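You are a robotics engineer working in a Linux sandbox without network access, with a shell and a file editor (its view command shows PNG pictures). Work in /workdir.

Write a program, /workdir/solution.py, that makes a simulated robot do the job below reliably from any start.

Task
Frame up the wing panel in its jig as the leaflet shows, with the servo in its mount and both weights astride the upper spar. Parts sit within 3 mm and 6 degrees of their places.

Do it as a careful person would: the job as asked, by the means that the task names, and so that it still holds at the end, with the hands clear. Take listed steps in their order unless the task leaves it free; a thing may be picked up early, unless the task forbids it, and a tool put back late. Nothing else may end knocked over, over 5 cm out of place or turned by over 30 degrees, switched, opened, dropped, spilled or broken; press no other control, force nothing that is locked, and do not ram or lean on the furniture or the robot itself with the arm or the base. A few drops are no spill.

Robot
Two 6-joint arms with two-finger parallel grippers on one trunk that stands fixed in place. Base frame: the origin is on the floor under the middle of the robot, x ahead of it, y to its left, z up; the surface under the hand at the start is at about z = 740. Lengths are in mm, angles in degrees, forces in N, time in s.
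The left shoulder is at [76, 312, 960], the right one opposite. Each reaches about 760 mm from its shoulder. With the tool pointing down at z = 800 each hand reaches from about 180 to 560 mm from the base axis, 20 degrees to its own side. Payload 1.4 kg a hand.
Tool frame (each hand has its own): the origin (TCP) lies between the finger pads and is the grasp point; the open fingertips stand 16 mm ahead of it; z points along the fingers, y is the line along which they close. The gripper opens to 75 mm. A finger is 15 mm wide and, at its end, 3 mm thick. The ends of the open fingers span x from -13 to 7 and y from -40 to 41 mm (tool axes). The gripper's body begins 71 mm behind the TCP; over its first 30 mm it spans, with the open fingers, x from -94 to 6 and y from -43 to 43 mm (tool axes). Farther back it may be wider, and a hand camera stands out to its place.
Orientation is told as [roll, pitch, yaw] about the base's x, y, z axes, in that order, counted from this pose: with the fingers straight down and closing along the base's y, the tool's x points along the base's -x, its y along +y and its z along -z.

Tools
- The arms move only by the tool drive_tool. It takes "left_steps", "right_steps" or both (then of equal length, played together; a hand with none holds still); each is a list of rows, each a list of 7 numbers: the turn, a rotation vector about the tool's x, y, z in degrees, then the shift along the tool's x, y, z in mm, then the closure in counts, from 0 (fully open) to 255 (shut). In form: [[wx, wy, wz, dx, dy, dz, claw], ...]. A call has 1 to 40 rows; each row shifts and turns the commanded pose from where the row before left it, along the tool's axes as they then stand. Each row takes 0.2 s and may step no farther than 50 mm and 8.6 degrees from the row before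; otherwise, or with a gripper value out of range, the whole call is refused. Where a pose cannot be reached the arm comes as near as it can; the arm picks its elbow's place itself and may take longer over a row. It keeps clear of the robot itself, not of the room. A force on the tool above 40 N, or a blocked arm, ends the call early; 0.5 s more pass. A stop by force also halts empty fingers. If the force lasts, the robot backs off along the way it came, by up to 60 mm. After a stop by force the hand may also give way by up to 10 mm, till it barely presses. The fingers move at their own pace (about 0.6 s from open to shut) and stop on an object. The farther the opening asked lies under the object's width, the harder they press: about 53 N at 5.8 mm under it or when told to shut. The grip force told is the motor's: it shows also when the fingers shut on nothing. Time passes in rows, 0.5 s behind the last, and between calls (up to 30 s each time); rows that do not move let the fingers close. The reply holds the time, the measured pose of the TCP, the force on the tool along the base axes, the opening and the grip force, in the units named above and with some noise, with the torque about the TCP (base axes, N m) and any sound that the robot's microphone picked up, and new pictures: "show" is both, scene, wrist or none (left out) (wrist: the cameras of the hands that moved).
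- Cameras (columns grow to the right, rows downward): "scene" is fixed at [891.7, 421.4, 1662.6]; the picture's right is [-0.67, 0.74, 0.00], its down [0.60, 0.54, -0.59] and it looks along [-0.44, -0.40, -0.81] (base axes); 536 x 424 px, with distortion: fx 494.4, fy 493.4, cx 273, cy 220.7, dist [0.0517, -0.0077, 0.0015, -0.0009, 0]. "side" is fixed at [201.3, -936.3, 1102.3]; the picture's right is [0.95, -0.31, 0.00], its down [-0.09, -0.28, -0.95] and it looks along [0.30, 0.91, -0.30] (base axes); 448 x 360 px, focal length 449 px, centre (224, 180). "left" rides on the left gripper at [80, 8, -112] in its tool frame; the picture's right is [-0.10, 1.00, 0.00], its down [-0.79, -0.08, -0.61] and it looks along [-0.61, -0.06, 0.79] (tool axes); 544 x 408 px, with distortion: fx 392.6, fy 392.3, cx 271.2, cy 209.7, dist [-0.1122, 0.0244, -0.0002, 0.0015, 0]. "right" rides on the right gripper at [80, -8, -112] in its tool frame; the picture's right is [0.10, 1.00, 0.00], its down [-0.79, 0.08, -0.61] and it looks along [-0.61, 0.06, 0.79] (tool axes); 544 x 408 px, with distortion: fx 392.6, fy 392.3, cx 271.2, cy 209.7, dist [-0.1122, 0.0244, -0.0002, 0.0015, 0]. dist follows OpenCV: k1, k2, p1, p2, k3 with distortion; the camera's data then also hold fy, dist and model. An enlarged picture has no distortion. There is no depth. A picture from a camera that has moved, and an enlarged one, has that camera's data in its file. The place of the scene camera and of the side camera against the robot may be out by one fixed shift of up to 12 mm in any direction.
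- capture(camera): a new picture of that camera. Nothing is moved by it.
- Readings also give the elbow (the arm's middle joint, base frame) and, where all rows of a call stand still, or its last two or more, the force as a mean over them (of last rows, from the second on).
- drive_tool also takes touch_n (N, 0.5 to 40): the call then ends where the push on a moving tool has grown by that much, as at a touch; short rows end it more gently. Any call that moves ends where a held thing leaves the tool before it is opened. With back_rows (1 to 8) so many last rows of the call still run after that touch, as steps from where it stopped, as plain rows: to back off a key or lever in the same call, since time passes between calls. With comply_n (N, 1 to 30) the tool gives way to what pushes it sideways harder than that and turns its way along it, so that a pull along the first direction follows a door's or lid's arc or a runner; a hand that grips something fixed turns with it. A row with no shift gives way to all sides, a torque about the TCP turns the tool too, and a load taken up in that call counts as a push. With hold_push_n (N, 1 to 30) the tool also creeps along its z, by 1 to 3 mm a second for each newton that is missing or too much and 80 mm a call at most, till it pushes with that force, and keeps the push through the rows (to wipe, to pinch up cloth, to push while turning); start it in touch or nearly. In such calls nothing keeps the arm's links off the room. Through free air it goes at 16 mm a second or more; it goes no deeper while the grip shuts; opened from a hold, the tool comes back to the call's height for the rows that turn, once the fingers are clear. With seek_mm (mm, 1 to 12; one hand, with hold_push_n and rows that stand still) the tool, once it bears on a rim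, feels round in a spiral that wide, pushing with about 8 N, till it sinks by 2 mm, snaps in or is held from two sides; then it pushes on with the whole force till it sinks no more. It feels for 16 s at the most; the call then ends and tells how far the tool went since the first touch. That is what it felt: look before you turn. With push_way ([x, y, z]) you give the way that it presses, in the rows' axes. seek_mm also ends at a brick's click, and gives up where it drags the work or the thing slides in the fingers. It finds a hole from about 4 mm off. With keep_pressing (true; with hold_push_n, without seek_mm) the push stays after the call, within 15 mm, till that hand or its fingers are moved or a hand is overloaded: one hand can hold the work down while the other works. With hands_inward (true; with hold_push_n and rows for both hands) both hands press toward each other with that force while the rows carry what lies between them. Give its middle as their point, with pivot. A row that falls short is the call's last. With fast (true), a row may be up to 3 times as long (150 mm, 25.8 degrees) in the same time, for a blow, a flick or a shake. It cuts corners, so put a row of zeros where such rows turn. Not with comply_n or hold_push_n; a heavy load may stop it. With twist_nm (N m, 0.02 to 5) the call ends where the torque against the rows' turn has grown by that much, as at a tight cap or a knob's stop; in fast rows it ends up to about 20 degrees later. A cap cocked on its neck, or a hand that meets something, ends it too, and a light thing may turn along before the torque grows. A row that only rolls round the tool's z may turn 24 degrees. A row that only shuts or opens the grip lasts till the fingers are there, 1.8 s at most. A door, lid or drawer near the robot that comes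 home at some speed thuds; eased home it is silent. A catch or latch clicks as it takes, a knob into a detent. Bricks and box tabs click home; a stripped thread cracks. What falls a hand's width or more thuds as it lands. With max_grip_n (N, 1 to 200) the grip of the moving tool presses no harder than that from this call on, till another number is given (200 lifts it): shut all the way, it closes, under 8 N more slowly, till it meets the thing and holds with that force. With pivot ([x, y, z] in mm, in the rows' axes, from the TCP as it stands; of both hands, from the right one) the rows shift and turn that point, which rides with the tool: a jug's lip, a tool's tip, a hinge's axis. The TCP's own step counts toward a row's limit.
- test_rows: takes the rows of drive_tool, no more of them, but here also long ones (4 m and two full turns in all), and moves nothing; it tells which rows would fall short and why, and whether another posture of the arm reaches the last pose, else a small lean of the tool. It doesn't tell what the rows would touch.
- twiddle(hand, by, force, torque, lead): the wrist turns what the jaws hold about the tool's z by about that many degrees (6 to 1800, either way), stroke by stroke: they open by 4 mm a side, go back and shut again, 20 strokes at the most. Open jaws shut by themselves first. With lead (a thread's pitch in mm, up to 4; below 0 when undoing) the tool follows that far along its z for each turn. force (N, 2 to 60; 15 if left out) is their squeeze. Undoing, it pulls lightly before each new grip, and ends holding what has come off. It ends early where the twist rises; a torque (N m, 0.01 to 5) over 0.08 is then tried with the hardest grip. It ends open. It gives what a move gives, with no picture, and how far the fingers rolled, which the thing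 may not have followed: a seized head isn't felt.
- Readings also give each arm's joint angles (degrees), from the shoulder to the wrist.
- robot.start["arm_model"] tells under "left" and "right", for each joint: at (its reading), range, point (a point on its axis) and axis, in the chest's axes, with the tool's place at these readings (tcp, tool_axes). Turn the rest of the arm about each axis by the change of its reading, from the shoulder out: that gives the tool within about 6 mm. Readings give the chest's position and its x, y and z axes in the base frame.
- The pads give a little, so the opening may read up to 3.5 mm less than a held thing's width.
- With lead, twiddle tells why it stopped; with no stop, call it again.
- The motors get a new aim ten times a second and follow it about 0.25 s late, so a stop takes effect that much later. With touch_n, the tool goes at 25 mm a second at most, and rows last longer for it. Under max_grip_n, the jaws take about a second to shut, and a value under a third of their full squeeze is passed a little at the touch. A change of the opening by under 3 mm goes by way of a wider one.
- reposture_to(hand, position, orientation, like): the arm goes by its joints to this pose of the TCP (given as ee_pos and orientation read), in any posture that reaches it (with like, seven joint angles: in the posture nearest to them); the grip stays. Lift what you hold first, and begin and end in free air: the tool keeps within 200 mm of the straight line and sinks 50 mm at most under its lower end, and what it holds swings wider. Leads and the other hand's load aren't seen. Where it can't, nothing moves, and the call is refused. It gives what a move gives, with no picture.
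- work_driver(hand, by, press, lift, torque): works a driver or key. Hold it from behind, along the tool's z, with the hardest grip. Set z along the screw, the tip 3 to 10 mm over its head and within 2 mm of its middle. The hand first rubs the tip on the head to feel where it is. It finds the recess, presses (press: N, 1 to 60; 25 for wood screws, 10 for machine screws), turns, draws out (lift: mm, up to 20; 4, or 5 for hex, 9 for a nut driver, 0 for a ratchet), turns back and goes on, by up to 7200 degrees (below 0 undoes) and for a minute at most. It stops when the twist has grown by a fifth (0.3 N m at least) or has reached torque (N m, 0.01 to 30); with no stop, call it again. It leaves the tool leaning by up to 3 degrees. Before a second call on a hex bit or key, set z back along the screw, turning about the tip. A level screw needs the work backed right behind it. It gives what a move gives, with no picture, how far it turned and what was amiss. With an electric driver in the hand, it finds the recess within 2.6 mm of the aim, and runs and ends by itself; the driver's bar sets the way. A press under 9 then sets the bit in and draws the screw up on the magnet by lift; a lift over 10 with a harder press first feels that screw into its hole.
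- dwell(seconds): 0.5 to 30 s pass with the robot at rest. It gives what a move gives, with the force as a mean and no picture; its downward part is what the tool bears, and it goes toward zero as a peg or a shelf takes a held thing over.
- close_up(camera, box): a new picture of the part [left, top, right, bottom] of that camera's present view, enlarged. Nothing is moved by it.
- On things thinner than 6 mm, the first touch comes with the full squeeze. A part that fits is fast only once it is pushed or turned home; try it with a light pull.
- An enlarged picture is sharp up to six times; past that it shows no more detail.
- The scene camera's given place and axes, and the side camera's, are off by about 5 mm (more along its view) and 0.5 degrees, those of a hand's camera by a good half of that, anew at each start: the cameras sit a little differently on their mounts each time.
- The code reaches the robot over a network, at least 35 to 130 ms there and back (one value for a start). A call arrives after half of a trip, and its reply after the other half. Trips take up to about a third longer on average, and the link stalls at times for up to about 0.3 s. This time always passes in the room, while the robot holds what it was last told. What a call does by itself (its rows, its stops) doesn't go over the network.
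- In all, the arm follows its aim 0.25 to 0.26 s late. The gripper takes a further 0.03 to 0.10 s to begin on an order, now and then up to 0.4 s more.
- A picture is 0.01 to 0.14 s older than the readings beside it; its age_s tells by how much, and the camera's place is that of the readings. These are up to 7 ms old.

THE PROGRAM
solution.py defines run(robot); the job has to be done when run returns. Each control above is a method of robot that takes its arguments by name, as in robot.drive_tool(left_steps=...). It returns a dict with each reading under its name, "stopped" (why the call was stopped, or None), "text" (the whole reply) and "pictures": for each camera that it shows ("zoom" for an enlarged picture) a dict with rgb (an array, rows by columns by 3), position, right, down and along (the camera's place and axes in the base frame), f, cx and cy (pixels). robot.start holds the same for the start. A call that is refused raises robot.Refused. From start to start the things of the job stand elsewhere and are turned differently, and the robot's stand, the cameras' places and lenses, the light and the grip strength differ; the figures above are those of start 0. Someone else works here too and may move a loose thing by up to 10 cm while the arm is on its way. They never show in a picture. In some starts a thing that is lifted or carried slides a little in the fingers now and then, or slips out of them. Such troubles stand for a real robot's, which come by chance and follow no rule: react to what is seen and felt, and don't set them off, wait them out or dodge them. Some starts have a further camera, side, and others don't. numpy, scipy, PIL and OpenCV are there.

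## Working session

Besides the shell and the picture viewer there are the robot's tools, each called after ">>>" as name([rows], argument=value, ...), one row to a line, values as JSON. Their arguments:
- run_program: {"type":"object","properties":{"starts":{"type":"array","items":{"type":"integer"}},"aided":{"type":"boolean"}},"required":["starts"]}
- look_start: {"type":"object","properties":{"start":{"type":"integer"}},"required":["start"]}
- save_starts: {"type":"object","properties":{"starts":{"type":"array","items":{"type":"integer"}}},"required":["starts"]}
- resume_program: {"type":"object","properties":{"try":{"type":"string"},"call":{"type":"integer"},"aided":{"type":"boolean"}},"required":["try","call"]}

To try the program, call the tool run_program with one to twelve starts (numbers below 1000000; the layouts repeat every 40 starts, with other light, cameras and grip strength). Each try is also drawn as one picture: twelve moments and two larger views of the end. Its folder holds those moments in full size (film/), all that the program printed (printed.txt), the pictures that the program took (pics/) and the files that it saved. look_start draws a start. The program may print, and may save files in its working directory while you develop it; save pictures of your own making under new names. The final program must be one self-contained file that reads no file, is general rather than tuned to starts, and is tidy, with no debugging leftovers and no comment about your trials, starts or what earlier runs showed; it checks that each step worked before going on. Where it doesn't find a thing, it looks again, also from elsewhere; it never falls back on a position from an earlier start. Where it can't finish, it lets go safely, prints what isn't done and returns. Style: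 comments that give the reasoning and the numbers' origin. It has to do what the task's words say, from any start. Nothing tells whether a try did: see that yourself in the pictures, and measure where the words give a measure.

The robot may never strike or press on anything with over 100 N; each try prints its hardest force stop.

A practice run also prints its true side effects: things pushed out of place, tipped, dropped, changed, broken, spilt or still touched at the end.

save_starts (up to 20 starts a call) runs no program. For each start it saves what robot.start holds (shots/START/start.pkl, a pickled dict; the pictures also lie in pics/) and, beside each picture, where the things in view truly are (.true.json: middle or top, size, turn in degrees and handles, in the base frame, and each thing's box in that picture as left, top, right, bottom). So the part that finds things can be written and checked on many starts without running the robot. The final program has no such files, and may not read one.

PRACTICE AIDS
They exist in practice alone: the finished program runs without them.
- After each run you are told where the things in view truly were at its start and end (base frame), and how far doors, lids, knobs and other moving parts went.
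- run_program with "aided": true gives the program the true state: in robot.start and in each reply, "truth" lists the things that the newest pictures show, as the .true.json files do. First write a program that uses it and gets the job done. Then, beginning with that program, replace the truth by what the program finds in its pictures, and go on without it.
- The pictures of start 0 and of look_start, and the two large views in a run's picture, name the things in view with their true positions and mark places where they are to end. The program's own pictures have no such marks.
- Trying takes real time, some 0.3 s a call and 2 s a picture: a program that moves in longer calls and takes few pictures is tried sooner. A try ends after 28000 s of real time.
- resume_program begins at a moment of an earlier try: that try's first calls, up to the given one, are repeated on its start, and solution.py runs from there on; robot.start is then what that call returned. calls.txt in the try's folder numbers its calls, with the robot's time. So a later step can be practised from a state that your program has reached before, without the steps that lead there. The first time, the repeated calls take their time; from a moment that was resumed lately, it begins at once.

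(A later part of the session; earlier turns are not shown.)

```bash
cd /workdir; cat src/65_finding.py
```

```text
# ======================================================================================
# Finding parts: first in the racks, else by colour anywhere on the bench.
# ======================================================================================

NEAR_STRIP = [(-165, y, MAT_Z) for y in (110, 330, -110, -330)] + [(-20, 500, MAT_Z)]      # where small parts tend to lie
ELSEWHERE = [(-30, y, MAT_Z) for y in (-530, -690, -310, 0, 310)] + [(110, y, MAT_Z) for y in (-520, -200, 200, 480)]


def hue_masks(view):
    """Which pixels pass each colour test; the limits lie midway between the paints' measured hues."""
    red, blue, light = view.hues()
    around = cv2.medianBlur(np.clip(light, 0, 255).astype(np.uint8), 2 * int(view.f / 9) + 1)
    glaring = (view.smooth.max(2) > 238) & (light > 1.03 * around)
    masks = dict(red=(red > .5) & (blue > -.3), brass=(blue < -.6) & (red < .45),
                 wood=red - blue > np.where(glaring, .02, .2))
    shadowed = grown(masks['red'] | masks['brass'], 4)
    masks['dark'] = (light < .55 * np.maximum(around, np.median(light))) & (abs(red) < .2) & (abs(blue) < .25) & ~shadowed
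    return masks


def bare(backdrop, hue):
    """The pixels in which nothing known could have this hue."""
    grounds = ('unknown', 'mat') + ('plate', 'blue') * (hue != 'dark') + ('balsa', 'spruce') * (hue in ('dark', 'red'))
    return ~grown(~np.isin(backdrop.paint, [PAINT[paint] for paint in grounds]), 2)


def footprint(points):
    """The convex outline of points on a level, anticlockwise."""
    return cv2.convexHull(points[:, :2].astype(np.float32))[:, 0].astype(float)


def encloses(outline, points):
    outward = (np.roll(outline, -1, 0) - outline)[:, ::-1] * (1, -1)
    return (points[:, :2] @ outward.T <= (outline * outward).sum(1)).all(1)


def long_axis(points):
    """The level direction in which points spread most."""
    return np.r_[np.linalg.svd(points[:, :2] - points[:, :2].mean(0), full_matrices=False)[2][0], 0]


class Finder(Cell):
    def __init__(self, robot):
        super().__init__(robot)
        self.leads = []                    # (hue, point, area) of patches that have not been looked into

    def patches(self, shot, hue, backdrop):
        """(points on the level just over the mat, area in mm2) of each patch of a hue that nothing known explains."""
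        coloured, gaps = hue_masks(shot.view)[hue], int(shot.view.f / 150)
        new = grown(~grown(~(coloured & bare(backdrop, hue)), 1), 1)      # without specks and fringes
        joined = new = ~grown(~grown(new, gaps), gaps)
        for _ in range(int(shot.view.f / 30)):     # a part that lies on others stands out only between them
            joined = grown(joined, 1) & (coloured | new)
        found = []
        for pixels in blobs(joined, 30):
            pixels = pixels[encloses(footprint(pixels[new[tuple(pixels.T[::-1])]]), pixels)]
            points = shot.ground(pixels, MAT_Z + 7)
            area = (apply(inv(shot.T), points)[:, 2] ** 3).sum() / shot.view.f ** 2 / (shot.T[2, 3] - MAT_Z - 7)
            if 50 < area < 20000:
                x, y, _ = points.mean(0)
                if TABLE_X[0] < x < TABLE_X[1] and TABLE_Y[0] < y < TABLE_Y[1]:
                    found.append((points[::len(points) // 300 + 1], area))
        return found

    def guesses(self, shot, kind, points, area):
        """Poses, best first, in which the part's outline would cover a patch."""
        centre, axis = points.mean(0), long_axis(points)
        ring = np.array([(np.cos(a), np.sin(a), 0) for a in np.arange(12) * 30 * DEG])
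        heights = self.relief(centre).under(centre + 16 * ring)
        tilts = [np.eye(3)]
        if np.ptp(heights) > 6 and isinstance(kind, Block):      # it may lean on an edge, such as the mat's
            downhill = -(heights - heights.mean()) @ ring
            tilts += [turn(np.cross(UP, downhill) / max(np.linalg.norm(downhill), 1e-9) * a * DEG) for a in (15, 30)]
        slope = np.degrees(np.arctan2(axis[1], axis[0]))
        yaws = range(0, 360, 15) if isinstance(kind, Block) else slope + np.arange(0, 360, 180) + 90 * isinstance(kind, Strip)
        spots, scored = kind.solid.corners - kind.middle, []
        for rest, lean, yaw in product(kind.RESTS, tilts, yaws[:len(yaws) // (1 + kind.reversible)]):
            R = lean @ (at(yaw=yaw) @ rest)[:3, :3]
            middle = shot.ground(shot.pixels(centre), np.median(heights) - (spots @ R[2]).min())
            outline = footprint(shot.ground(shot.pixels(middle + spots @ R.T), centre[2]))
            size = cv2.contourArea(outline.astype(np.float32))
            along, reach = points @ axis, outline @ axis[:2]
            # A patch may be cut short or joined to another, so the part may lie at either end of it.
            ends = along.min() - reach.min(), along.max() - reach.max()
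            for shift in (np.mean(ends), *(ends if abs(ends[0] - ends[1]) > 12 else ())):
                inside = encloses(outline, points - shift * axis).mean() * area
                scored.append((inside / (area + size - inside), pose(R, middle + shift * axis) @ at(*-kind.middle)))
        distinct = []
        for _, T in sorted(scored, key=lambda item: -item[0]):
            if all(gap(T, other)[0] > 8 or gap(T, other)[1] > 20 for other in distinct):
                distinct.append(T)
            if len(distinct) == kind.GUESSES:
                break
        return distinct

    def sloped(self, shot, thing, T):
        """A long part with one end let down as far as it will go."""
        middle, points = apply(T, thing.kind.middle), apply(T, thing.kind.surface)
        relief, across = self.relief(middle), np.cross(UP, long_axis(points))
        T = max((swung(T, middle, across * slope * DEG) for slope in np.arange(-12, 12.1, .5)),
                key=lambda P: relief.clearance(apply(P, thing.kind.surface), -1))
        return self.rests(shot, thing, T)[0]

    def identify(self, shot, thing, near):
        """Fits the part to the patch nearest to a point.

        Gives its pose and by what share it explains more edges than any other way round, or None and 0.
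        """
        kind, backdrop = thing.kind, self.backdrop(shot)
        patches = [patch for patch in self.patches(shot, kind.hue, backdrop) if patch[1] > 150]
        if not patches:
            return None, 0.
        points, area = min(patches, key=lambda patch: np.linalg.norm(patch[0] - near, axis=1).min() - patch[1] / 50)
        coloured, ground = hue_masks(shot.view)[kind.hue], bare(backdrop, kind.hue)
        cov, sightings = carried(at(*kind.middle), kind.GUESSED), []
        for T in [T for guess in self.guesses(shot, kind, points, area) for T in self.rests(shot, thing, guess)]:
            T = T if isinstance(kind, Block) else self.sloped(shot, thing, T)
            sighting = self.sight(shot, backdrop, kind, T, cov)
            if sighting.good(.4):
                sighting = self.sight(shot, backdrop, kind, self.rests(shot, thing, sighting.T)[0], cov / 9)
                drawing = Drawing(shot.view, [(kind.solid, inv(shot.T) @ sighting.T)], backdrop.up, backdrop)
                inside = drawing.face >= drawing.first
                around = grown(inside, 7) & ~grown(inside, 3) & ground
                # Any pair of edges may fit a strip, so an unexplained colour must lie between them and end there.
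                if ((inside & ground & coloured).sum() > max(.3 * (inside & ground).sum(), .12 * inside.sum())
                        and (around & coloured).sum() < .3 * around.sum()):
                    sightings.append(sighting)
        best = max(sightings, key=lambda sighting: sighting.merit(2), default=None)
        if best is None or not best.good(.6, 60):
            return None, 0.
        turned = [other.merit(2) for other in sightings
                  if min(gap(best.T @ at(yaw=yaw), other.T)[1] for yaw in (0, 180 * kind.reversible)) > 45]
        return self.rests(shot, thing, best.T)[0], (best.merit(2) - max(turned, default=-best.count)) / best.count

    def inspect(self, thing, lead):
        """Looks closely at a patch, from further sides while it is unsure which way round the part lies."""
        _, point, _, slope = lead
        best, margin = None, 0.
        for side in range(3):
            if isinstance(thing.kind, Strip):      # the strip is to run across the picture
                yaws = slope % 180 - 90 + np.array([0, 180, -180, 20, -20] if side != 1 else [180, -180, 30, -30])
                shot = self.look_at(point, 300, 1, yaws, (-10, -10, -35)[side])
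            else:
                yaws = (0, 30, -30, 60, -60, 90, -90) if side == 0 else np.array([75, 100, 50, -75, -100]) * (-1) ** side
                shot = self.look_at(point, 220, 2.2 if isinstance(thing.kind, Block) else 1.3, yaws)
            T, clearness = self.identify(shot, thing, point)
            if T is not None and clearness >= min(margin, .2):
                best, margin, aimed, point = T, clearness, point, apply(T, thing.kind.middle)
                if margin > .2 and np.linalg.norm((point - aimed)[:2]) < 40:
                    break
            if best is None and side == 1:
                break
        thing.T = best
        return best is not None

    def survey(self, point):
        """Notes the unexplained patches round a point."""
        shot = self.look_at(point, 380, lean=0)
        backdrop = self.backdrop(shot)
        for hue in {thing.kind.hue for thing in self.things if thing.T is None}:
            for points, area in self.patches(shot, hue, backdrop):
                x, y, _ = long_axis(points)
                self.leads.append((hue, points.mean(0), area, np.degrees(np.arctan2(y, x))))

    def follow_leads(self, thing, least):
        """Looks into the patches of the part's hue that have at least this share of its size, largest first."""
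        kind = thing.kind
        sides = np.sort(kind.size)
        fitting = [lead for lead in self.leads if lead[0] == kind.hue
                   and least * sides[0] * sides[2] < lead[2] < 5 * sides[1] * sides[2]]
        for lead in sorted(fitting, key=lambda lead: -lead[2]):
            if any(lead is other for other in self.leads):
                try:
                    found = self.inspect(thing, lead)
                except Trouble:
                    found = False
                merged = found and lead[2] > 2.3 * sides[1] * sides[2]      # two weights side by side
                self.leads = [other for other in self.leads if merged or other[0] != kind.hue
                              or np.linalg.norm(other[1] - lead[1]) > 25]
                if found:
                    return True
        return False

    def find(self, thing):
        """Searches the bench, beginning where the part was last seen."""
        spots = NEAR_STRIP + ELSEWHERE if isinstance(thing.kind, Block) else ELSEWHERE + NEAR_STRIP
        if thing.last_seen is not None:
            x, y, _ = thing.last_seen
            spots = [(x + ahead, y, MAT_Z) for ahead in (20, -70, 110)] + sorted(spots, key=lambda spot: abs(spot[1] - y))
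            self.leads = []
        for spot in [None] + spots:
            try:
                if spot is not None:
                    self.survey(spot)
                if self.follow_leads(thing, .6):
                    return
            except Trouble as trouble:
                print(trouble)
        if not self.follow_leads(thing, .15):
            raise Missing(f'the {thing.kind.name} was not found')

    def stock_ribs(self):
        """Tells the ribs in their rack apart by their top edges; their sides reflect the neighbours' colours."""
        x = np.r_[-72:-62:3, -49:-33:3, 40:72:4]      # between the notches
        tops, found = np.c_[x, 0 * x, rib_height(x)], {}
        ribs = self.things = [Thing(BALSA_RIB, at(RACK_X, y, MAT_Z)) for y in RACK_SLOTS]
        for yaws in (-25, 0, 25), (25, 45, 0), (-50, -70):
            unsure = [rib for rib in ribs if rib not in found]
            if unsure:
                shot = self.look_at((20, np.mean([rib.T[1, 3] for rib in unsure]), 0), 270, yaws=yaws)
                hues, paint = np.dstack(shot.view.hues()), self.backdrop(shot).paint
                for rib in unsure:
                    column, row = np.clip(shot.pixels(apply(rib.T, tops)).round(), 0, np.array(paint.shape[::-1]) - 1).astype(int).T
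                    samples = hues[row, column][paint[row, column] == PAINT['balsa']]
                    if len(samples) >= 10:
                        red, blue, light = np.median(samples, 0)
                        if red - blue > .2 or light > 1.2 * np.median(hues[paint == PAINT['mat'], 2]):
                            found[rib] = red, blue, light
        self.things = list(found)
        if found:
            # Plywood is warmer than the palest balsa by 0.4 or more; orange is twice as yellow for its red as brown.
            red, blue, light = np.array(list(found.values())).T
            warm, yellow = red - blue > (red - blue).min() + .26, -blue * light / (red - red.min() + .3)
            for i in np.flatnonzero(warm):
                self.things[i].kind = ORANGE_RIB if yellow[i] ** 2 > yellow[warm].min() * yellow[warm].max() else BROWN_RIB

    def stock_strips(self):
        """Tries each kind of strip on each lane of their rack."""
        shot = self.look_at((-120, np.mean(LANES), 0), 270)
        backdrop = self.backdrop(shot)
        for y in LANES:
            T = at(LANE_X, y, LANE_Z, yaw=90)
            tries = [(self.sight(shot, backdrop, kind, T, kind.LYING), kind)
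                     for kind in (SPRUCE_SPAR, CARBON_SPAR, LEADING_EDGE, TRAILING_EDGE)]
            sighting, kind = max(tries, key=lambda item: item[0].share * item[0].good())
            if sighting.good():
                self.things.append(Thing(kind, sighting.T))

    def take_stock(self):
        self.stock_ribs()
        self.stock_strips()
        for kind, count in KIT.items():
            self.things += [Thing(kind) for _ in range(count - sum(thing.kind is kind for thing in self.things))]
```

```bash
cd /workdir; cat src/70_planning.py src/80_handling.py src/90_job.py
```

```text
# ======================================================================================
# Planning: which hand grips where, and where a part is set down in between if it must be.
# ======================================================================================

class Place:
    """A pose for a part.

    rise: how far over it the part is lined up, 3 mm clear of what guides it in.
    tipped: the pose that the part drops into from here, if it is let go on an edge.
    """

    def __init__(self, T, rise, guided=True, tipped=None):
        self.T, self.rise, self.guided, self.tipped = T, rise, guided, tipped

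    def ways(self, kind):
        return [self, Place(self.T @ at(yaw=180), self.rise, self.guided)] if kind.reversible else [self]

    def holds(self, thing, aside=2., above=1.6):
        """Whether the part sits here, with a third of the allowed 3 mm and 6 degrees to spare."""
        kind, T = thing.kind, thing.where()
        for way in self.ways(kind):
            misses = apply(T, kind.corners) - apply(way.T, kind.corners)
            if (np.linalg.norm(misses.mean(0)[:2]) < aside and abs(misses[:, 2].mean()) < above
                    and abs(misses[:, 2]).max() < above + .9 and gap(T, way.T)[1] < 4):
                return True
        return False

    def has_caught(self, thing):
        """Whether a held part is so far between its guides that it will drop home, should the fingers be in the way."""
        return self.holds(thing, 3, np.clip(self.rise - 6, 1.6, 4))


class Station:
    """What it costs each hand to take or leave a part with each grasp at one place."""

    def __init__(self, relief, kind, place):
        self.relief, self.kind, self.place, self.T = relief, kind, place, place.T
        self.rooms, self.eases = {}, {}

    def upright(self, grasp):
        """Whether the tool comes enough from above, and closes about level."""
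        _, closing, pointing = self.T[2, :3] @ grasp.tool[:3, :3]
        return pointing < -np.cos(50 * DEG) and abs(closing) < np.sin(38 * DEG)

    def room(self, grasp):
        """The cost of the fingers' nearness to other things, and by how much they can open."""
        if grasp not in self.rooms:
            tool = self.T @ grasp.tool

            def clear(spare, margin, height=-.1):
                points = FINGER_POINTS + np.sign(FINGER_POINTS) * (0, (grasp.width + spare) / 2, 0)
                return self.relief.clearance(apply(tool, points), margin) > height

            self.rooms[grasp] = np.inf, 0.
            if clear(-.6, 0) and self.relief.clearance(apply(tool, BODY_POINTS), 10) > 3:
                cost = 4 * (not clear(-.6, 0, .9)) + 1.5 * (not clear(0, 1.5, .9)) + 1.5 * (not clear(0, 2.5, 2.9))
                self.rooms[grasp] = cost, next((spare for spare in (16, 12, 8, 5) if clear(spare, 1.5)), 4)
        return self.rooms[grasp]

    def taking(self, grasp):
        cost, spare = self.room(grasp)
        return cost + (16 - spare) / 5 + 6 * (spare < 8)

    def leaving(self, grasp):
        cost, spare = self.room(grasp)
        return cost + max(10 - spare, 0) / 2

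    def ease(self, arm, grasp):
        """The cost of nearness to the arm's limits, there and at the height of travel."""
        if (arm, grasp) not in self.eases:
            tool = self.T @ grasp.tool
            ease = arm.ease(tool) if arm.headroom(tool, -np.inf) >= 0 else -9
            if ease > 1:
                ease = min(ease, arm.ease(shifted(tool, UP * (SAFE_Z + 10 - min(self.T[2, 3], 20)))) + 3)
            self.eases[arm, grasp] = 12 / (ease + 1) if ease > 1 else np.inf
        return self.eases[arm, grasp]


class Move:
    """One hand takes a part with one grasp from one station to another."""

    def __init__(self, cost=np.inf, arm=None, grasp=None, start=None, end=None):
        self.cost, self.arm, self.grasp = cost, arm, grasp
        if grasp is not None:
            self.origin, self.place = start.place, end.place
            self.opening = grasp.width + max(start.room(grasp)[1], 8)
            self.parting = grasp.width + max(end.room(grasp)[1], 5)


class Planner(Finder):
    def direct(self, start, ends, limit=np.inf):
        """The cheapest move under a limit from a station to any of some others."""
        best = Move(limit)
        for grasp, end in product(filter(start.upright, start.kind.grasps), ends):
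            if grasp.cost < best.cost and end.upright(grasp) and grasp.cost + start.taking(grasp) < best.cost:
                for arm in self.arms:
                    cost = grasp.cost + start.taking(grasp) + start.ease(arm, grasp)
                    cost += end.leaving(grasp) if cost < best.cost else np.inf
                    cost += end.ease(arm, grasp) if cost < best.cost else np.inf
                    if cost < best.cost:
                        best = Move(cost, arm, grasp, start, end)
        return best

    def toward(self, start, ends, stops):
        """The first move toward any of the ends: direct if that is easy, else by way of a stop."""
        best = self.direct(start, ends)
        cheapest = best.cost
        for stop in stops:
            if cheapest < 12:
                break
            first = self.direct(start, [stop], cheapest - 4)
            if first.grasp is not None:
                onward = self.direct(stop, ends, cheapest - 3 - first.cost)
                if onward.grasp is not None:
                    best, cheapest = first, first.cost + onward.cost + 3
        return best

    def free(self, places, berth, thing):
        others = [other for other in self.things if other.T is not None and other is not thing]
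        points = np.vstack([apply(other.T, [*other.kind.outline, other.kind.middle]) for other in others])
        return [place for place in places if np.linalg.norm((points - place.T[:3, 3])[:, :2], axis=1).min() > berth]

    def on_mat(self, thing, rests, tips=((0, 0),)):
        """Places for a block on the free mat in front of the jig, on each of its rests, perhaps tipped."""
        kind, spots = thing.kind, [Place(at(-150, y, MAT_Z), 0) for y in sorted(range(-150, 320, 45), key=abs)]

        def standing(spot, yaw, turned):
            turned = turned @ at(*-kind.middle)
            return spot.T @ at(z=-apply(turned, kind.solid.corners)[:, 2].min(), yaw=yaw) @ turned

        return [Place(standing(spot, yaw, at(0, 0, 0, *tip) @ rest), 7, False, standing(spot, yaw, rest) if any(tip) else None)
                for spot, yaw, rest, tip in product(self.free(spots, 55, thing)[:5:2],
                                                    (0, 180, 90, -90, 45, -45, 135, -135), rests, tips)]

    def stopovers(self, thing):
        """Free places where a part can stand upright between two grasps."""
        kind = thing.kind
        if isinstance(kind, Block):
            return self.on_mat(thing, kind.RESTS[:1])
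        if isinstance(kind, Rib):
            slots = [at(0, y, 0) for y in SLOTS[1:-1]] + [at(RACK_X, y, MAT_Z) for y in RACK_SLOTS[:4]]
            ribs = [other.T for other in self.things if isinstance(other.kind, Rib) and other.T is not None]
            return [Place(T, 11) for T in slots if all(gap(T, other)[0] > 20 for other in ribs)]
        lanes = [Place(at(LANE_X, y, LANE_Z, yaw=yaw), 6, False) for y in LANES[1:5] for yaw in (90, -90)]
        # The ribs' crowns are level behind the notch, or across it for a wide strip.
        crowns = [Place(at(SPAR_X + 11 * (kind.size[0] < 20), y, rib_height(SPAR_X), yaw=yaw), 6, False)
                  for y in (0, -38, -76, -114) for yaw in (0, 180)]
        return self.free(lanes, 15, thing) + crowns * all(t.placed for t in self.things if isinstance(t.kind, Rib))

    def plan(self, thing, place):
        """The next move toward a place."""
        kind, reliefs = thing.kind, {}

        def stations(places):
            for place in places:
                spot = tuple(place.T[:2, 3].round(-1))
                reliefs[spot] = reliefs.get(spot) or self.relief(spot, thing)
                yield Station(reliefs[spot], kind, place)

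        def stops(places):
            return stations(place for place in places if not place.holds(thing, 10, 5))

        start, = stations([Place(thing.T, 11, isinstance(kind, Rib))])
        best = self.toward(start, list(stations(place.ways(kind))), stops(self.stopovers(thing)))
        if isinstance(kind, Block) and tilt(thing.T) > 45:
            # One move turns a block by 75 degrees at most, so it is let go tipped and drops the rest of the way.
            lying = max(kind.RESTS, key=lambda rest: rest[2, :3] @ thing.T[2, :3])
            for rests in [kind.RESTS[:1]] + [kind.RESTS[1:5]] * bool(tilt(thing.T) > 135):
                if best.grasp is None:
                    ends = self.on_mat(thing, rests, ((17, 0), (-17, 0), (0, 17), (0, -17)))
                    best = self.toward(start, list(stations(ends)), stops(self.on_mat(thing, [lying])))
        if best.grasp is None:
            thing.lose()
            raise Trouble(f'no hand can grip the {kind.name} as it seems to lie')
        return best

# ======================================================================================
# Picking up and putting in.
# ======================================================================================

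PRESS = 4.                               # N: gets past the joints' friction and the chamfers, and harms nothing
RUB = 2.5                                # N with which a part bears on a rim while it is slid into the gap


class Handler(Planner):
    def pick(self, thing, move):
        arm, grasp, kind, planned = self.take_turn(move.arm), move.grasp, thing.kind, thing.T
        tips = np.array([apply(FINGERTIP, (x, y * move.opening / 2, 0)) for x in (-7, 7) for y in (-1, 1)])
        rise = apply(thing.T, kind.solid.corners)[:, 2].max() + 10 - apply(thing.T @ grasp.tool, tips)[:, 2].min()
        arm.travel(shifted(thing.T @ grasp.tool, rise * UP), move.opening)
        for _ in range(5):
            if not self.locate(self.look(arm), thing, .35):      # a brown rib's shady side hardly shows
                thing.lose()
                raise Trouble(f'the {kind.name} is not where it was')
            if gap(thing.T, planned)[0] > 15 or gap(thing.T, planned)[1] > 10:
                raise Trouble(f'the {kind.name} has moved')
            tool = thing.T @ grasp.tool
            off = tool[:3, 3] - arm.tool()[:3, 3]
            if abs(off[2]) < 1.5 and np.linalg.norm(off) < 2.5:
                break
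            arm.follow(arm.route([shifted(tool, max(-off[2] - 3, 6) * UP), tool], 2.5))
        if self.relief(thing.middle(), thing).clearance(apply(tool, tips)) < 1.6 and not isinstance(kind, Block):
            arm.follow([arm.q] * 3, free=False, forces=[-UP * RUB] * 3)      # a low part is felt for on its ground
        arm.grip()
        if not grasp.fits(arm.opening):
            arm.release(max(move.opening, arm.opening + 6))
            raise Trouble(f'the fingers did not close on the {kind.name}')
        move.origin.T = thing.T
        thing.T, thing.holder, arm.load, arm.move = inv(arm.tool()) @ thing.T, arm, thing, move
        thing.square()

    @staticmethod
    def misses(thing, place):
        """From where the part meets its guides to where it should."""
        return apply(place.T, thing.kind.guided) - apply(thing.where(), thing.kind.guided)

    def line_up(self, arm, place, height):
        """Comes down to a height over the place, and again from above until the readings say it is in line.

        Friction then holds each joint as it will on the rest of the way down.
        """
        thing = arm.load
        for attempt in range(4):
            over = shifted(place.T @ inv(thing.T), height * UP)
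            arm.follow(arm.route([shifted(over, max(arm.tool()[2, 3] - over[2, 3] - 3, 6) * UP), over], 2))
            if attempt == 0:
                self.watch_load(arm, from_side=False)
            if (abs(self.misses(thing, place)[:, :2]) * thing.kind.WEIGHTS).max() < (.9 if place.guided else 1.5):
                return

    @staticmethod
    def press_home(arm, place, path=(), forces=()):
        """Goes on from a path down to the place, presses, and eases off till the part just rests there."""
        thing = arm.load
        path = list(path) + arm.line(path[-1] if path else arm.q, place.T @ inv(thing.T), 1.8)
        first = forces[-1] if forces else 0 * UP
        forces = list(forces) + [first * (0, 0, 1)] * (len(path) - len(forces))
        presses = np.array([.4, .7, 1, 1, 1, .6, .25]) * PRESS + 9.81 * thing.kind.kg
        arm.follow(path + path[-1:] * len(presses), free=False, forces=forces + [-UP * press for press in presses])

    def nudge(self, arm, place):
        """Slides a part that stands on a rim toward its gap, with a push that grows till friction is overcome."""
        thing = arm.load
        miss = self.misses(thing, place).mean(0)
        way = miss * (*thing.kind.WEIGHTS, 0)
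        way /= max(np.linalg.norm(way), .5)
        down = -UP * (RUB + 9.81 * thing.kind.kg)
        level, path, forces = shifted(place.T, -miss[2] * UP), [arm.q], []
        for share, swing in zip(np.linspace(0, 1, 13), [0, 0, 0, 1, 0, -1, 0, 1, 0, -1, 0, 1, 0]):
            path += arm.line(path[-1], level @ at(yaw=swing * share * thing.kind.SWING) @ inv(thing.T), 20)
            forces.append(down + way * RUB * share)
        self.press_home(arm, place, path[1:], forces)

    def is_home(self, arm, place):
        self.watch_load(arm)
        return place.has_caught(arm.load)

    def let_go(self, arm, opening):
        thing = arm.load
        thing.T, thing.holder = thing.where(), None
        arm.release(opening)

    def put(self, arm, place):
        """Puts the held part down; False, with the part still in the fingers, if it will not go in."""
        thing, over_fences = arm.load, FENCE_TOP + 3 - place.T[2, 3]
        arm.travel(shifted(place.T, max(place.rise + 10, over_fences + 8) * UP) @ inv(thing.T))
        self.watch_load(arm)
        if isinstance(thing.kind, Strip) and over_fences > place.rise + 3 and place.guided:
            self.line_up(arm, place, over_fences)
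        for _ in range(4):
            self.line_up(arm, place, place.rise)
            self.press_home(arm, place)
            if not place.guided or self.is_home(arm, place):
                break
            self.nudge(arm, place)
            if self.is_home(arm, place):
                break
        else:
            return False
        self.let_go(arm, arm.move.parting)
        return True

    def check(self, arm, thing, place):
        """Lifts the hand and looks at where the part has come to lie: from the side, else from closer by."""
        arm.follow(arm.route([shifted(arm.tool(), 15 * UP), shifted(arm.tool(), 30 * UP)], 4))
        if self.locate_at(self.look_on(arm, thing), thing, place) and place.holds(thing):
            return
        for again in False, True:
            if isinstance(thing.kind, Strip):
                shot = self.look_at(thing.middle(), 275, yaws=(0, 15, -15), lean=-25 if again else -10)
            else:
                side = 1 if (thing.middle()[1] > 0) != again else -1
                shot = self.look_at(thing.middle(), 230, 1.4, side * np.array([35, 20, -35, 50, -20]))
            if self.locate_at(shot, thing, place):
                return
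        thing.lose()


# ======================================================================================
# The job, in the leaflet's order.
# ======================================================================================

def rib_steps(kind, slots):
    """Far slots come first, so that the near ones are still free for handing a rib from one arm to the other."""
    return [(f'{kind.name} in slot {slot}', kind, Place(at(0, SLOTS[slot - 1], 0), 11)) for slot in slots]


STEPS = [('lower spar', SPRUCE_SPAR, Place(at(SPAR_X, 0, 0), 9)),
         *rib_steps(BROWN_RIB, (1, 2)), *rib_steps(ORANGE_RIB, (6, 5)), *rib_steps(BALSA_RIB, (9, 8, 7, 4, 3)),
         # Its rounded nose finds the stops, so it is aimed a little toward them.
         ('leading edge', LEADING_EDGE, Place(at(-82, 0, 0), 16)),
         ('trailing edge', TRAILING_EDGE, Place(at(88.5, 0, 0), 11)),
         ('front carbon spar', CARBON_SPAR, Place(at(CARBON_X[0], 0, NOTCH_FLOORS[CARBON_X[0]]), 10.5)),
         ('rear carbon spar', CARBON_SPAR, Place(at(CARBON_X[1], 0, NOTCH_FLOORS[CARBON_X[1]]), 10)),
         ('upper spar', SPRUCE_SPAR, Place(at(SPAR_X, 0, NOTCH_FLOORS[SPAR_X]), 11)),
         ('servo mount', MOUNT, Place(at(RECESS_X, -19, 10), 12.5)),
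         ('servo', SERVO, Place(at(RECESS_X, -19, 5.7), 18.5)),
         ('weight by the root', WEIGHT, Place(at(SPAR_X, 95, 18), 13)),
         ('weight by the tip', WEIGHT, Place(at(SPAR_X, -133, 18), 13))]
# The trailing edge is first laid on the ribs' tails, where it tips to their slope.
ON_TAILS = Place(at(54, 0, rib_height(41)), 6, False, at(53.5, 0, rib_height(53.5), pitch=15.5))


class Job(Handler):
    def push_out(self, thing):
        """Pushes the trailing edge down the ribs' tails until it drops in between them and the stops.

        Its place lies too far out for an upright tool, and nothing there would guide it in from above.
        """
        start = apply(thing.T, thing.kind.corners)[:, 0].min() - 6
        for arm, y, lean in [(arm, y, lean) for lean in (-30, -40) for y in (-19, 19) for arm in self.arms[::-1]]:
            # The open fingers stand in two gaps between ribs and push with their far corners.
            first, last = (at(x, y, 10.5, pitch=lean) @ pose(TOOL_DOWN) @ at(6.5) @ inv(FINGERTIP) for x in (start, 78))
            if arm.ease(last) > 3:
                self.take_turn(arm).travel(shifted(first, 30 * UP), 73)
                self.look(arm)
                arm.slide(shifted(first, 27 * UP))
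                arm.slide(first)
                self.look(arm)
                arm.slide(first)
                arm.slide(last, 1.5, free=False)
                arm.slide(shifted(last, (-10, 0, 3)), free=False)
                thing.T = at(88.5, 0, 0)
                return arm
        raise Missing('no hand reaches the trailing edge\'s place')

    def advance(self, thing, place):
        """One move of a part toward its place."""
        if thing.holder is None:
            if thing.T is None:
                self.find(thing)
            if isinstance(thing.kind, Block):      # its neighbours must be known before the fingers go down
                for other in self.things:
                    if other.T is None and isinstance(other.kind, Block):
                        self.find(other)
            if thing.kind is TRAILING_EDGE and np.linalg.norm((thing.T[:3, 3] - (65, 0, 10)) / (30, 3, 12)) < 1:
                return self.check(self.push_out(thing), thing, place)
            self.pick(thing, self.plan(thing, ON_TAILS if thing.kind is TRAILING_EDGE else place))
        arm = thing.holder
        for target in arm.move.place, arm.move.origin:     # if it will not go in, it goes back for a new grasp
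            if self.put(arm, target):
                if target.tipped is not None:
                    target, thing.T = Place(target.tipped, target.rise, False), target.tipped
                return self.check(arm, thing, target)

    def recover(self):
        """Lifts the hands; a part that is still between the fingers stays there."""
        for arm in self.arms:
            if arm.load is not None and not arm.move.grasp.fits(arm.opening):
                arm.load.lose()
            if not arm.parked:
                arm.slide(arm.raised(arm.tool()), 5)

    def install(self, kind, place):
        spare = [thing for thing in self.things if thing.kind is kind and not thing.placed]
        thing = min(spare, key=lambda t: 1e4 if t.T is None else np.linalg.norm(t.T[:3, 3] - place.T[:3, 3]))
        for _ in range(8):
            try:
                self.advance(thing, place)
            except Missing:
                raise
            except Trouble as trouble:
                print(trouble)
                self.recover()
            if thing.T is not None and thing.holder is None and place.holds(thing):
                thing.placed = True
                return
        raise Missing(f'the {kind.name} would not go in')


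def run(robot):
    job, done = Job(robot), 0
    try:
        job.find_jig()
        job.take_stock()
        for _, kind, place in STEPS:
            job.install(kind, place)
            done += 1
    except Trouble as trouble:
        print(trouble)
    for arm in job.arms:
        arm.park()
    print('The panel is framed up.' if done == len(STEPS) else 'Not done: ' + ', '.join(step[0] for step in STEPS[done:]))
```

```bash
cd /workdir; cat dev/fake.py dev/tplan.py dev/build.py dev/rl.py dev/sub.py dev/sm.sh dev/lg.sh dev/tident.py
```

```text
"""fake.py JX JY [seed=N] [skip=K] [drop=step:n] ... : runs solution.py (dev build) on an ideal stand-in"""
import sys, os, pickle, time
o=dict(a.split('=') for a in sys.argv[3:]); name=o.get('name','0'); os.makedirs('/workdir/runs/fake%s'%name,exist_ok=True); os.chdir('/workdir/runs/fake%s'%name)
import glob
src=''.join(open(f).read() for f in sorted(glob.glob('/workdir/src/*.py')))
exec(compile(src+'\nSTOP_AT=%d\nRESUME=""\n'%int(o.get('stop',99))+open('/workdir/dev/hook.py').read(),'solution','exec'),globals())
cv2.setNumThreads(1)
RGB=dict(unknown=(175,177,180),plate=(100,105,115),mat=(145,150,155),blue=(60,95,160),spruce=(225,190,120),balsa=(235,220,165),brown=(150,100,70),orange=(225,130,45),red=(185,45,45),brass=(205,170,50),black=(35,35,37),white=(230,230,230),robot=(30,30,30))
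RGB=np.array([RGB[k] for k in PAINTS],float)
class Body:
    def __init__(s,kind,T):
        s.kind,s.T,s.hand=kind,T,None; s.pts=kind.solid.edge_points(4 if not isinstance(kind,Block) else 2)
class Sim:
    class Refused(Exception): pass
    def __init__(s,jig,bodies):
        s.start=pickle.load(open('/workdir/shots/0/start.pkl','rb')); s.jig,s.bodies,s.t=jig,bodies,0; s.cal=Calibration(); s.arms={}; s.warned=set(); s.events={}
        for side in 'left','right':
            a=s.arms[side]=Arm(s,side,s.cal); a.load=None; a.free=a.q.copy(); a.cmd=a.q.copy()
    def true(s,a,q=None): return inv(s.jig)@a.chain.pose(s.cal.true_joints(a.side,a.chain,a.q if q is None else q))
    def where(s,b): return b.T if b.hand is None else s.true(b.hand)@b.T
    def relief(s,p,without):
        key=(tuple(np.round(p[:2]/20)),id(without),tuple(round(float(b.T[:3,3].sum()),1) if not b.hand else 0 for b in s.bodies))
        if s.events.get('key')!=key:
            r=Relief([(JIG,np.eye(4)),(MAT,np.eye(4))]+[(b.kind.solid,b.T) for b in s.bodies if b is not without and not b.hand],p); r.grown[0]=cv2.erode(r.grown[0],np.ones((5,5))); s.events.update(key=key,relief=r)
        return s.events['relief']
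    def settle(s,b):
        r=s.relief(b.T[:3,3],b)
        if b.kind is TRAILING_EDGE and abs(b.T[0,3]-54)<4 and abs(b.T[1,3])<3: b.T=TIPPED.T.copy(); return
        for _,k,p in STEPS:
            for w in p.ways(k):
                if k is b.kind and gap(w.T,b.T)[0]<5 and gap(w.T,b.T)[1]<5: b.T=w.T.copy(); return
        m=apply(b.T,b.kind.middle); R=b.T[:3,:3]; i=np.argmax(abs(R[2])); v=R[:,i]*np.sign(R[2,i]); c=np.cross(v,UP); R=turn(c/max(np.linalg.norm(c),1e-9)*np.arccos(min(v[2],1)))@R
        b.T=pose(R,m)@at(*-b.kind.middle); b.T=shifted(b.T,-UP*r.clearance(apply(b.T,b.pts)))
    def warn(s,what):
        if (what,Dev.calls) not in s.warned: s.warned.add((what,Dev.calls)); log('TEXT SIM',what)
    def drive_tool(s,left_steps=None,right_steps=None,max_grip_n=None):
        stopped=None
        for side,rows in ('left',left_steps),('right',right_steps):
            a=s.arms[side]
            for n,row in enumerate(rows or []):
                assert np.linalg.norm(row[:3])<=8.6 and np.linalg.norm(row[3:6])<=50 and len(rows)<=40 and 0<=row[6]<=255
                a.aim=a.aim@pose(turn(np.array(row[:3])*DEG),row[3:6]); a.cmd,miss=a.chain.solve(a.aim,a.cmd); s.t+=.2
                if miss>3: s.warn('out of reach')
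                kg=a.load.kind.kg if a.load else 0; load,a.load=a.load,None
                a.free=np.clip(a.free,a.cmd-a.LAG,a.cmd+a.LAG); q=a.free-a.strain(a.free,UP*9.81*kg); a.load=load; T=s.true(a,q)
                if T[2,3]<90:
                    r=s.relief(T[:3,3],a.load); near=min(s.bodies,key=lambda b:np.linalg.norm(b.T[:3,3]-T[:3,3]))
                    if a.load:
                        want=[w for _,k,p in STEPS if k is a.load.kind for w in p.ways(k)]+[a.move.place] if a.move else []
                        deep=-r.clearance(apply(T@a.load.T,a.load.pts))
                        if deep>0 and a.q is not None:
                            before=s.true(a); drop=max(before[2,3]-T[2,3]-deep,-.0) if -r.clearance(apply(before@a.load.T,a.load.pts))<.3 else 0
                            T2=shifted(before,-UP*max(0,r.clearance(apply(before@a.load.T,a.load.pts))))
                            if T[2,3]<before[2,3]+.5:
                                q=a.chain.solve(s.jig@T2,q)[0]; q=q+q-s.cal.true_joints(side,a.chain,q); q=a.chain.solve(a.chain.pose(q)@inv(s.true(a,q))@T2,q)[0]; T=s.true(a,q)
                            else: s.warn('load scrapes')
                    fp=FINGER_POINTS+np.sign(FINGER_POINTS)*(0,a.opening/2+.3,0)
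                    te=[b for b in s.bodies if b.kind is TRAILING_EDGE and not b.hand and 50<b.T[0,3]<80]
                    if te and not a.load and a.opening>60 and T[2,3]<35 and apply(T,FINGERTIP[:3,3])[0]>65: te[0].T=at(88.5,0,0)
                    elif r.clearance(apply(T,fp))<-1.5 and not (te and a.opening>60): s.warn('fingers hit')
                B=apply(s.jig@T,BODY_POINTS)
                if ((B[:,0]<CHEST_FRONT)&(B[:,2]<CHEST_TOP)).any(): s.warn('chest hit')
                other=s.arms['left' if side=='right' else 'right']
                if np.linalg.norm(apply(T,HAND_OUTLINE[::4])[:,None]-apply(s.true(other),HAND_OUTLINE[::4]),axis=2).min()<25: s.warn('hands meet')
                a.q=q; want=np.interp(row[6],(0,80,160,215,255),(75,51.1,28,12.3,0))
                if a.load and want>a.opening+1:
                    b=a.load; b.T=s.where(b); b.hand=a.load=None; s.settle(b)
                if not a.load and want<a.opening-1:
                    for b in s.bodies:
                        if b.hand: continue
                        P=apply(inv(T)@b.T,b.kind.solid.edge_points(1.) if isinstance(b.kind,Block) else np.vstack([b.pts,apply(at(z=-6),b.pts[b.pts[:,2]>12])])) if np.linalg.norm(b.T[:3,3]-T[:3,3])<200 else np.zeros((0,3))
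                        P=P[(P[:,0]<8)&(P[:,0]>-11-np.maximum(16-P[:,2],0)*.6)&(P[:,2]<16)&(P[:,2]>-20)&(abs(P[:,1])<a.opening/2+1)]
                        if len(P)>3 and np.ptp(P[:,1])>want:
                            G=inv(T)@b.T; i=np.argmax(abs(G[1,:3])); v=G[:3,i]*np.sign(G[1,i]); C=pose(turn(np.cross(v,[0,1,0]))); c=P.mean(0); C=at(*c)@C@at(*-c); P=apply(C,P)
                            b.T=at(y=-(P[:,1].min()+P[:,1].max())/2)@C@G; b.hand=a; a.load=b; a.opening=np.ptp(P[:,1])-.4; s.events['since']=0; break
                if not a.load: a.opening=want
                elif T[2,3]>70 and s.drop(a.load):
                    b=a.load; b.T=s.where(b); b.hand=a.load=None; a.opening=0.
                    if isinstance(b.kind,Rib) or o.get('tumble'): b.T=b.T@at(*b.kind.middle)@(at(roll=90) if isinstance(b.kind,Rib) else at(pitch=90))@at(*-b.kind.middle)
                    s.settle(b); log('TEXT SIM dropped at',fmt(b.T)); stopped='stopped in row %d (%s hand): the held thing left the tool'%(n+1,side); a.aim=a.chain.pose(a.q); a.cmd=a.q.copy(); a.free=a.q.copy(); break
        s.t+=.6; r=dict(t=s.t,stopped=stopped,text='',pictures={})
        for side,a in s.arms.items():
            T=a.chain.pose(a.q); r.update({side+'_ee_pos':T[:3,3].tolist(),side+'_orientation':Rotation.from_matrix(T[:3,:3]@TOOL_DOWN).as_euler('xyz',degrees=True).tolist(),side+'_joint angles':np.insert(a.q,2,0).tolist(),side+'_gripper_width':a.opening,side+'_ft_force':[0,0,0],side+'_grip_force':25.*bool(a.load)})
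        return r
    def drop(s,b):
        if 'drop' in o and b.kind.name.startswith(o['drop'].split(':')[0]) and not s.events.get('dropped'):
            s.events['since']+=1
            if s.events['since']>int(o['drop'].split(':')[1]): s.events['dropped']=True; return True
    def close_up(s,camera,box):
        a=s.arms[camera]; k=544/(box[2]-box[0]); told=a.chain.pose(a.q)@a.mount; s.t+=.3
        p=dict(rgb=np.zeros((408,544,3)),f=a.lens['f']*k,cx=(a.lens['cx']-box[0])*k,cy=(a.lens['cy']-box[1])*k,position=told[:3,3],right=told[:3,0],down=told[:3,1],along=told[:3,2])
        v=View(dict(p,rgb=np.zeros((816,1088,3)),f=2*p['f'],cx=2*p['cx']+.5,cy=2*p['cy']+.5)); into=inv(s.true(a)@a.mount)
        things=[(MAT,np.eye(4)),(JIG,np.eye(4)),(CHEST,inv(s.jig))]+[(b.kind.solid,s.where(b)) for b in s.bodies]
        for h in s.arms.values(): things+=[(fingers_solid(h.opening),s.true(h)),(WRIST,s.true(h))]
        d=Drawing(v,[(a_,into@b_) for a_,b_ in things],into[:3,2]); col=RGB[d.paints]*np.exp(d.looks[:,1]-PAINT_LOOK[d.paints,1])[:,None]
        im=cv2.resize(col.astype(np.float32)[d.face],(544,408),interpolation=cv2.INTER_AREA); p['rgb']=np.clip(im+np.random.default_rng(0).normal(0,1.5,im.shape),0,255).astype(np.uint8)
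        truth=[dict(name=b.kind.name,centre=(apply(s.where(b),b.kind.middle)+s.jig[:3,3]).round(1).tolist(),yaw=round(heading(s.where(b))),tilt=round(tilt(s.where(b)))) for b in s.bodies]
        Dev.true_jig=s.jig[:3,3]
        return dict(t=s.t,stopped=None,text='',pictures=dict(zoom=p),truth=truth)
rng=np.random.default_rng(int(o.get('seed',0))); JX,JY=map(float,sys.argv[1:3])
order=[BALSA_RIB,ORANGE_RIB,BROWN_RIB,BALSA_RIB,BALSA_RIB,ORANGE_RIB,BALSA_RIB,BROWN_RIB,BALSA_RIB]
bodies=[Body(k,at(35,y,-14)) for k,y in zip(order,RACK_SLOTS)]+[Body(k,at(-35,y,-2,yaw=90)) for k,y in zip((SPRUCE_SPAR,CARBON_SPAR,SPRUCE_SPAR,CARBON_SPAR,LEADING_EDGE,TRAILING_EDGE),LANES)]
if 'le' in o: bodies[13].T=at(0,-505,-26,yaw=90+float(o['le']))
ys=rng.permutation([-150,-30,120,290])+rng.uniform(-25,25,4)
bodies+=[Body(k,at(rng.uniform(-180,-140),y,-14,yaw=rng.uniform(-180,180))) for k,y in zip((MOUNT,SERVO,WEIGHT,WEIGHT),ys)]
if 'side' in o: bodies[16].T=bodies[16].T@at(z=6,pitch=90*int(o['side']))@at(z=-12)
for key,i in ('mount',15),('servo',16),('weight',17):
    if key in o: bodies[i].T=at(*eval(o[key]))
sim=Sim(at(JX,JY,766,yaw=float(o.get('yaw',0))),bodies)
if 'skip' in o:      # the first steps are done already
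    K=int(o['skip']); _install=_Job.install
    def install(self,kind,place):
        if sum(t.placed for t in self.things)>=K: return _install(self,kind,place)
        th=[t for t in self.things if t.kind is kind and not t.placed][0]
        b=min([b for b in bodies if b.kind is kind and not hasattr(b,'done')],key=lambda b:0 if th.T is None else np.linalg.norm(b.T[:3,3]-th.T[:3,3])); b.T=place.T.copy(); b.done=True; th.T=place.T.copy(); th.placed=True
    _Job.install=install
_pick=_Job.pick
def pick(self,thing,move):
    sim.arms[move.arm.side].move=move
    if 'move' in o and thing.kind.name.startswith(o['move'].split(':')[0]) and not sim.events.get('moved'):
        b=min(bodies,key=lambda b:np.linalg.norm(b.T[:3,3]-thing.T[:3,3])); d=eval(o['move'].split(':')[1]); b.T=shifted(b.T,(d[0],d[1],40))@at(yaw=d[2]); sim.settle(b); sim.events['moved']=True; log('TEXT SIM moved to',fmt(b.T))
    return _pick(self,thing,move)
_Job.pick=pick
run(sim)
class _T:
    def __init__(s,b): s.kind=b.kind; s.b=b
    def where(s): return sim.where(s.b)
builtins.print('in place:',sum(any(b.kind is k and p.holds(_T(b)) for b in bodies) for _,k,p in STEPS),'of',len(STEPS))
import sys; sys.path.insert(0,'/workdir/dev')
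from dv import *
order=[BALSA_RIB,ORANGE_RIB,BROWN_RIB,BALSA_RIB,BALSA_RIB,ORANGE_RIB,BALSA_RIB,BROWN_RIB,BALSA_RIB]
def world(x,y):
    j=Job(Fake(0)); j.calibration.jig=at(x,y,766); j.calibration.state[:]=0
    j.things=[Thing(k,at(35,yy,-14)) for k,yy in zip(order,RACK_SLOTS)]+[Thing(k,at(-35,yy,-2,yaw=90)) for k,yy in zip((SPRUCE_SPAR,CARBON_SPAR,SPRUCE_SPAR,CARBON_SPAR,LEADING_EDGE,TRAILING_EDGE),LANES)]
    j.things+=[Thing(MOUNT,at(-180,90,-14,yaw=50)),Thing(SERVO,at(-200,-100,-20,pitch=-90,yaw=10)),Thing(WEIGHT,at(-185,265,-14,yaw=30)),Thing(WEIGHT,at(-26,491,-26,yaw=100))]
    return j
def describe(m):
    t=m.grasp.tool@FINGERTIP; R=(m.place.T@m.grasp.tool)[:3,:3]@TOOL_DOWN; e=Rotation.from_matrix(R).as_euler('xyz',degrees=True)
    return '%s(%.0f,%.0f,%.1f)p%.0f y%.0f c%.1f%s'%(m.arm.side[0].upper(),*t[:3,3],e[1],e[2],m.cost,'' if m.final else '>%.0f'%m.place.T[1,3])
if __name__=='__main__':
  for x,y in eval(sys.argv[1]):
    j=world(x,y); t0=time.time(); out=[]
    for name,kind,place in STEPS:
        th=min([t for t in j.things if t.kind is kind and not t.placed],key=lambda t:np.linalg.norm(t.T[:3,3]-place.T[:3,3])); o=[]
        for k in range(3):
            try: m=j.plan(th,ON_TAILS if kind is TRAILING_EDGE else place)
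            except Trouble as e: o.append('FAIL'); break
            o.append(describe(m)); th.T=m.place.T
            if m.final: break
        th.T=place.T; th.placed=True; out.append(name.replace(' rib in slot','')[:9]+':'+' '.join(o))
    print((x,y),round(time.time()-t0),'s',' | '.join(out))
"""build.py [final] | [stop=K] [resume=runs/NNN_startS:K]"""
import sys, glob, pickle, base64, zlib
o=dict(a.split('=') if '=' in a else (a,1) for a in sys.argv[1:])
src=''.join(open(f).read() for f in sorted(glob.glob('/workdir/src/*.py')))
if 'final' not in o:
    res=''
    if 'resume' in o:
        d,k=o['resume'].split(':'); F=pickle.load(open(d+'/files.pkl','rb')); blob=F['step%02d.state'%int(k)]
        res=base64.b64encode(zlib.compress(pickle.dumps((blob,F['true_jig'])))).decode(); print('resume at call',pickle.loads(blob)['calls'])
    src+='\nSTOP_AT=%d\nRESUME=%r\n'%(int(o.get('stop',99)),res)+open('/workdir/dev/hook.py').read()
    if 'extra' in o: src+=open(o['extra']).read()
open('/workdir/solution.py','w').write(src); compile(src,'s','exec')
exec(open('/workdir/dev/dv.py').read())
STOP_AT=99;RESUME=''
_p=print
exec(compile(open('/workdir/dev/hook.py').read(),'hook','exec'),globals())
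print=_p
np.set_printoptions(precision=2,suppress=True,linewidth=190)
_F={}
def files(run):
    if run not in _F: _F[run]=pickle.load(open('/workdir/runs/'+run+'/files.pkl','rb'))
    return _F[run]
def snap(run,c):
    d=pickle.loads(files(run)['%04d.snap'%c]); job=restore(d['job'],None); p=d['picture']; p['rgb']=cv2.imdecode(np.frombuffer(p['rgb'],np.uint8),1)
    shot=Shot.__new__(Shot); shot.arm=getattr(job,d['side']); shot.view=View(p); shot.refresh(); Dev.before=shot.T; Dev.truth=d['truth']; Dev.true_jig=files(run)['true_jig']; Dev.tracks=[]
    return job,shot
def moves(run,side,state='step00.state'):
    """(call, rows of joint aims, q before, q after)"""
    F=files(run); k=sorted(k for k in F if k.endswith('.state'))[0]; job=restore(F[k],None); arm=getattr(job,side); first=Dev.calls; T=arm.aim; q=arm.q; a=arm.aimed; out=[]
    for c,name,k,r in F['replies']:
        if c>first and name=='drive_tool' and side+'_steps' in k:
            aims=[a]
            for row in k[side+'_steps']:
                T=T@from_twist(np.r_[np.array(row[:3])*DEG,row[3:6]]); a=arm.chain.solve(T,a)[0]; aims.append(a)
            read=at(*r[side+'_ee_pos'],*r[side+'_orientation'])@pose(TOOL_DOWN); q1=arm.chain.solve(read,np.array(r[side+'_joint angles'])[JOINTS])[0]
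            out.append((c,np.array(aims),q,q1)); q=q1
    return out
def sub(p,old,new):
    s=open('/workdir/src/'+p).read(); assert s.count(old)==1,(p,old,s.count(old)); open('/workdir/src/'+p,'w').write(s.replace(old,new))
def between(p,a,b,new):
    s=open('/workdir/src/'+p).read(); i=s.index(a); j=s.index(b,i) if b else len(s); open('/workdir/src/'+p,'w').write(s[:i]+new+s[j:])
#!/bin/bash
# sm.sh RUNNO : one line per start
for d in /workdir/runs/$1*; do echo -n "== ${d##*/}: "; awk '$0 ~ /STEP|is_home -> False|PRINT|TEXT|put -> False|FIND/' $d/log.txt | sed -E 's/^ *([0-9]+) +[0-9.\/]+ +/\1 /; s/ pics.*//; s/is_home -> False/NH/; s/STEP ([0-9]+).*/S\1/; s/PRINT //; s/stopped short: stopped in row [0-9]+ \([a-z ]*\)//; s/; the commanded.*//; s/\(the readings.*//; s/Not done.*/NOT DONE/' | cut -c1-90 | tr '\n' ';' | sed -E 's/[0-9]+ S([0-9]+);/&/g'; echo; done
#!/bin/bash
# lg.sh RUN FROM TO [grep pattern]
awk -v a=$2 -v b=$3 '$1>=a && $1<=b' /workdir/runs/$1/log.txt | grep -E "${4:-.}" | sed -E 's/^ *([0-9]+) +[0-9.\/]+ +/\1 /; s/ lead .*//; s/-0\.0/0/g; s/ +/ /g; s/\[ /[/g; s/ yaw / y/; s/ tilt / t/; s/tool \([^)]*\) (w [0-9.]+) (F \[[^]]*\]) held/\1 \2 held/; s/(look . jig [A-Za-z]+ [0-9.]+ [0-9]+ tipshift \[[^]]*\]).*/\1/; s/True/T/; s/ jig T//; s/tipshift //' | cut -c1-190
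exec(open('/workdir/dev/rl.py').read())
import re
ims=[]
for run in sys.argv[1:]:
    extra=[]
    if ':' in run: run,c,k=run.split(':'); todo=[(int(c),[n for n in KINDS if n.startswith(k)][0])]
    else: todo=[(int(m[1]),m[2]) for l in open('/workdir/runs/%s/log.txt'%run) for m in [re.match(r' *(\d+) .* identify (.*?) (True|False|margin)',l)] if m]
    for c,name in todo:
        job,shot=snap(run,c); shot.sees_jig=job.learn_from_jig(shot); th=Thing(KINDS[name]); job.things.append(th); t=time.time()
        near=shot.ground(np.array([shot.view.width/2,shot.view.height*(.5 if shot.view.f>450 else .26)]),MAT_Z)
        T,m=job.identify(shot,th,near); th.T=T; s=max(Dev.tracks or [Sighting(None,None)],key=Sighting.merit)
        print(run,c,name,fmt(T),'margin %.2f'%m,'%.2f %d'%(s.share,s.count),truth_of(th),'%.1fs'%(time.time()-t))
        im=overlay(shot.view,[s],1); cv2.putText(im,'%d'%c,(5,22),0,.7,(0,255,255),2); ims.append(im)
sheet(ims[:16],4,scale=.75)
```

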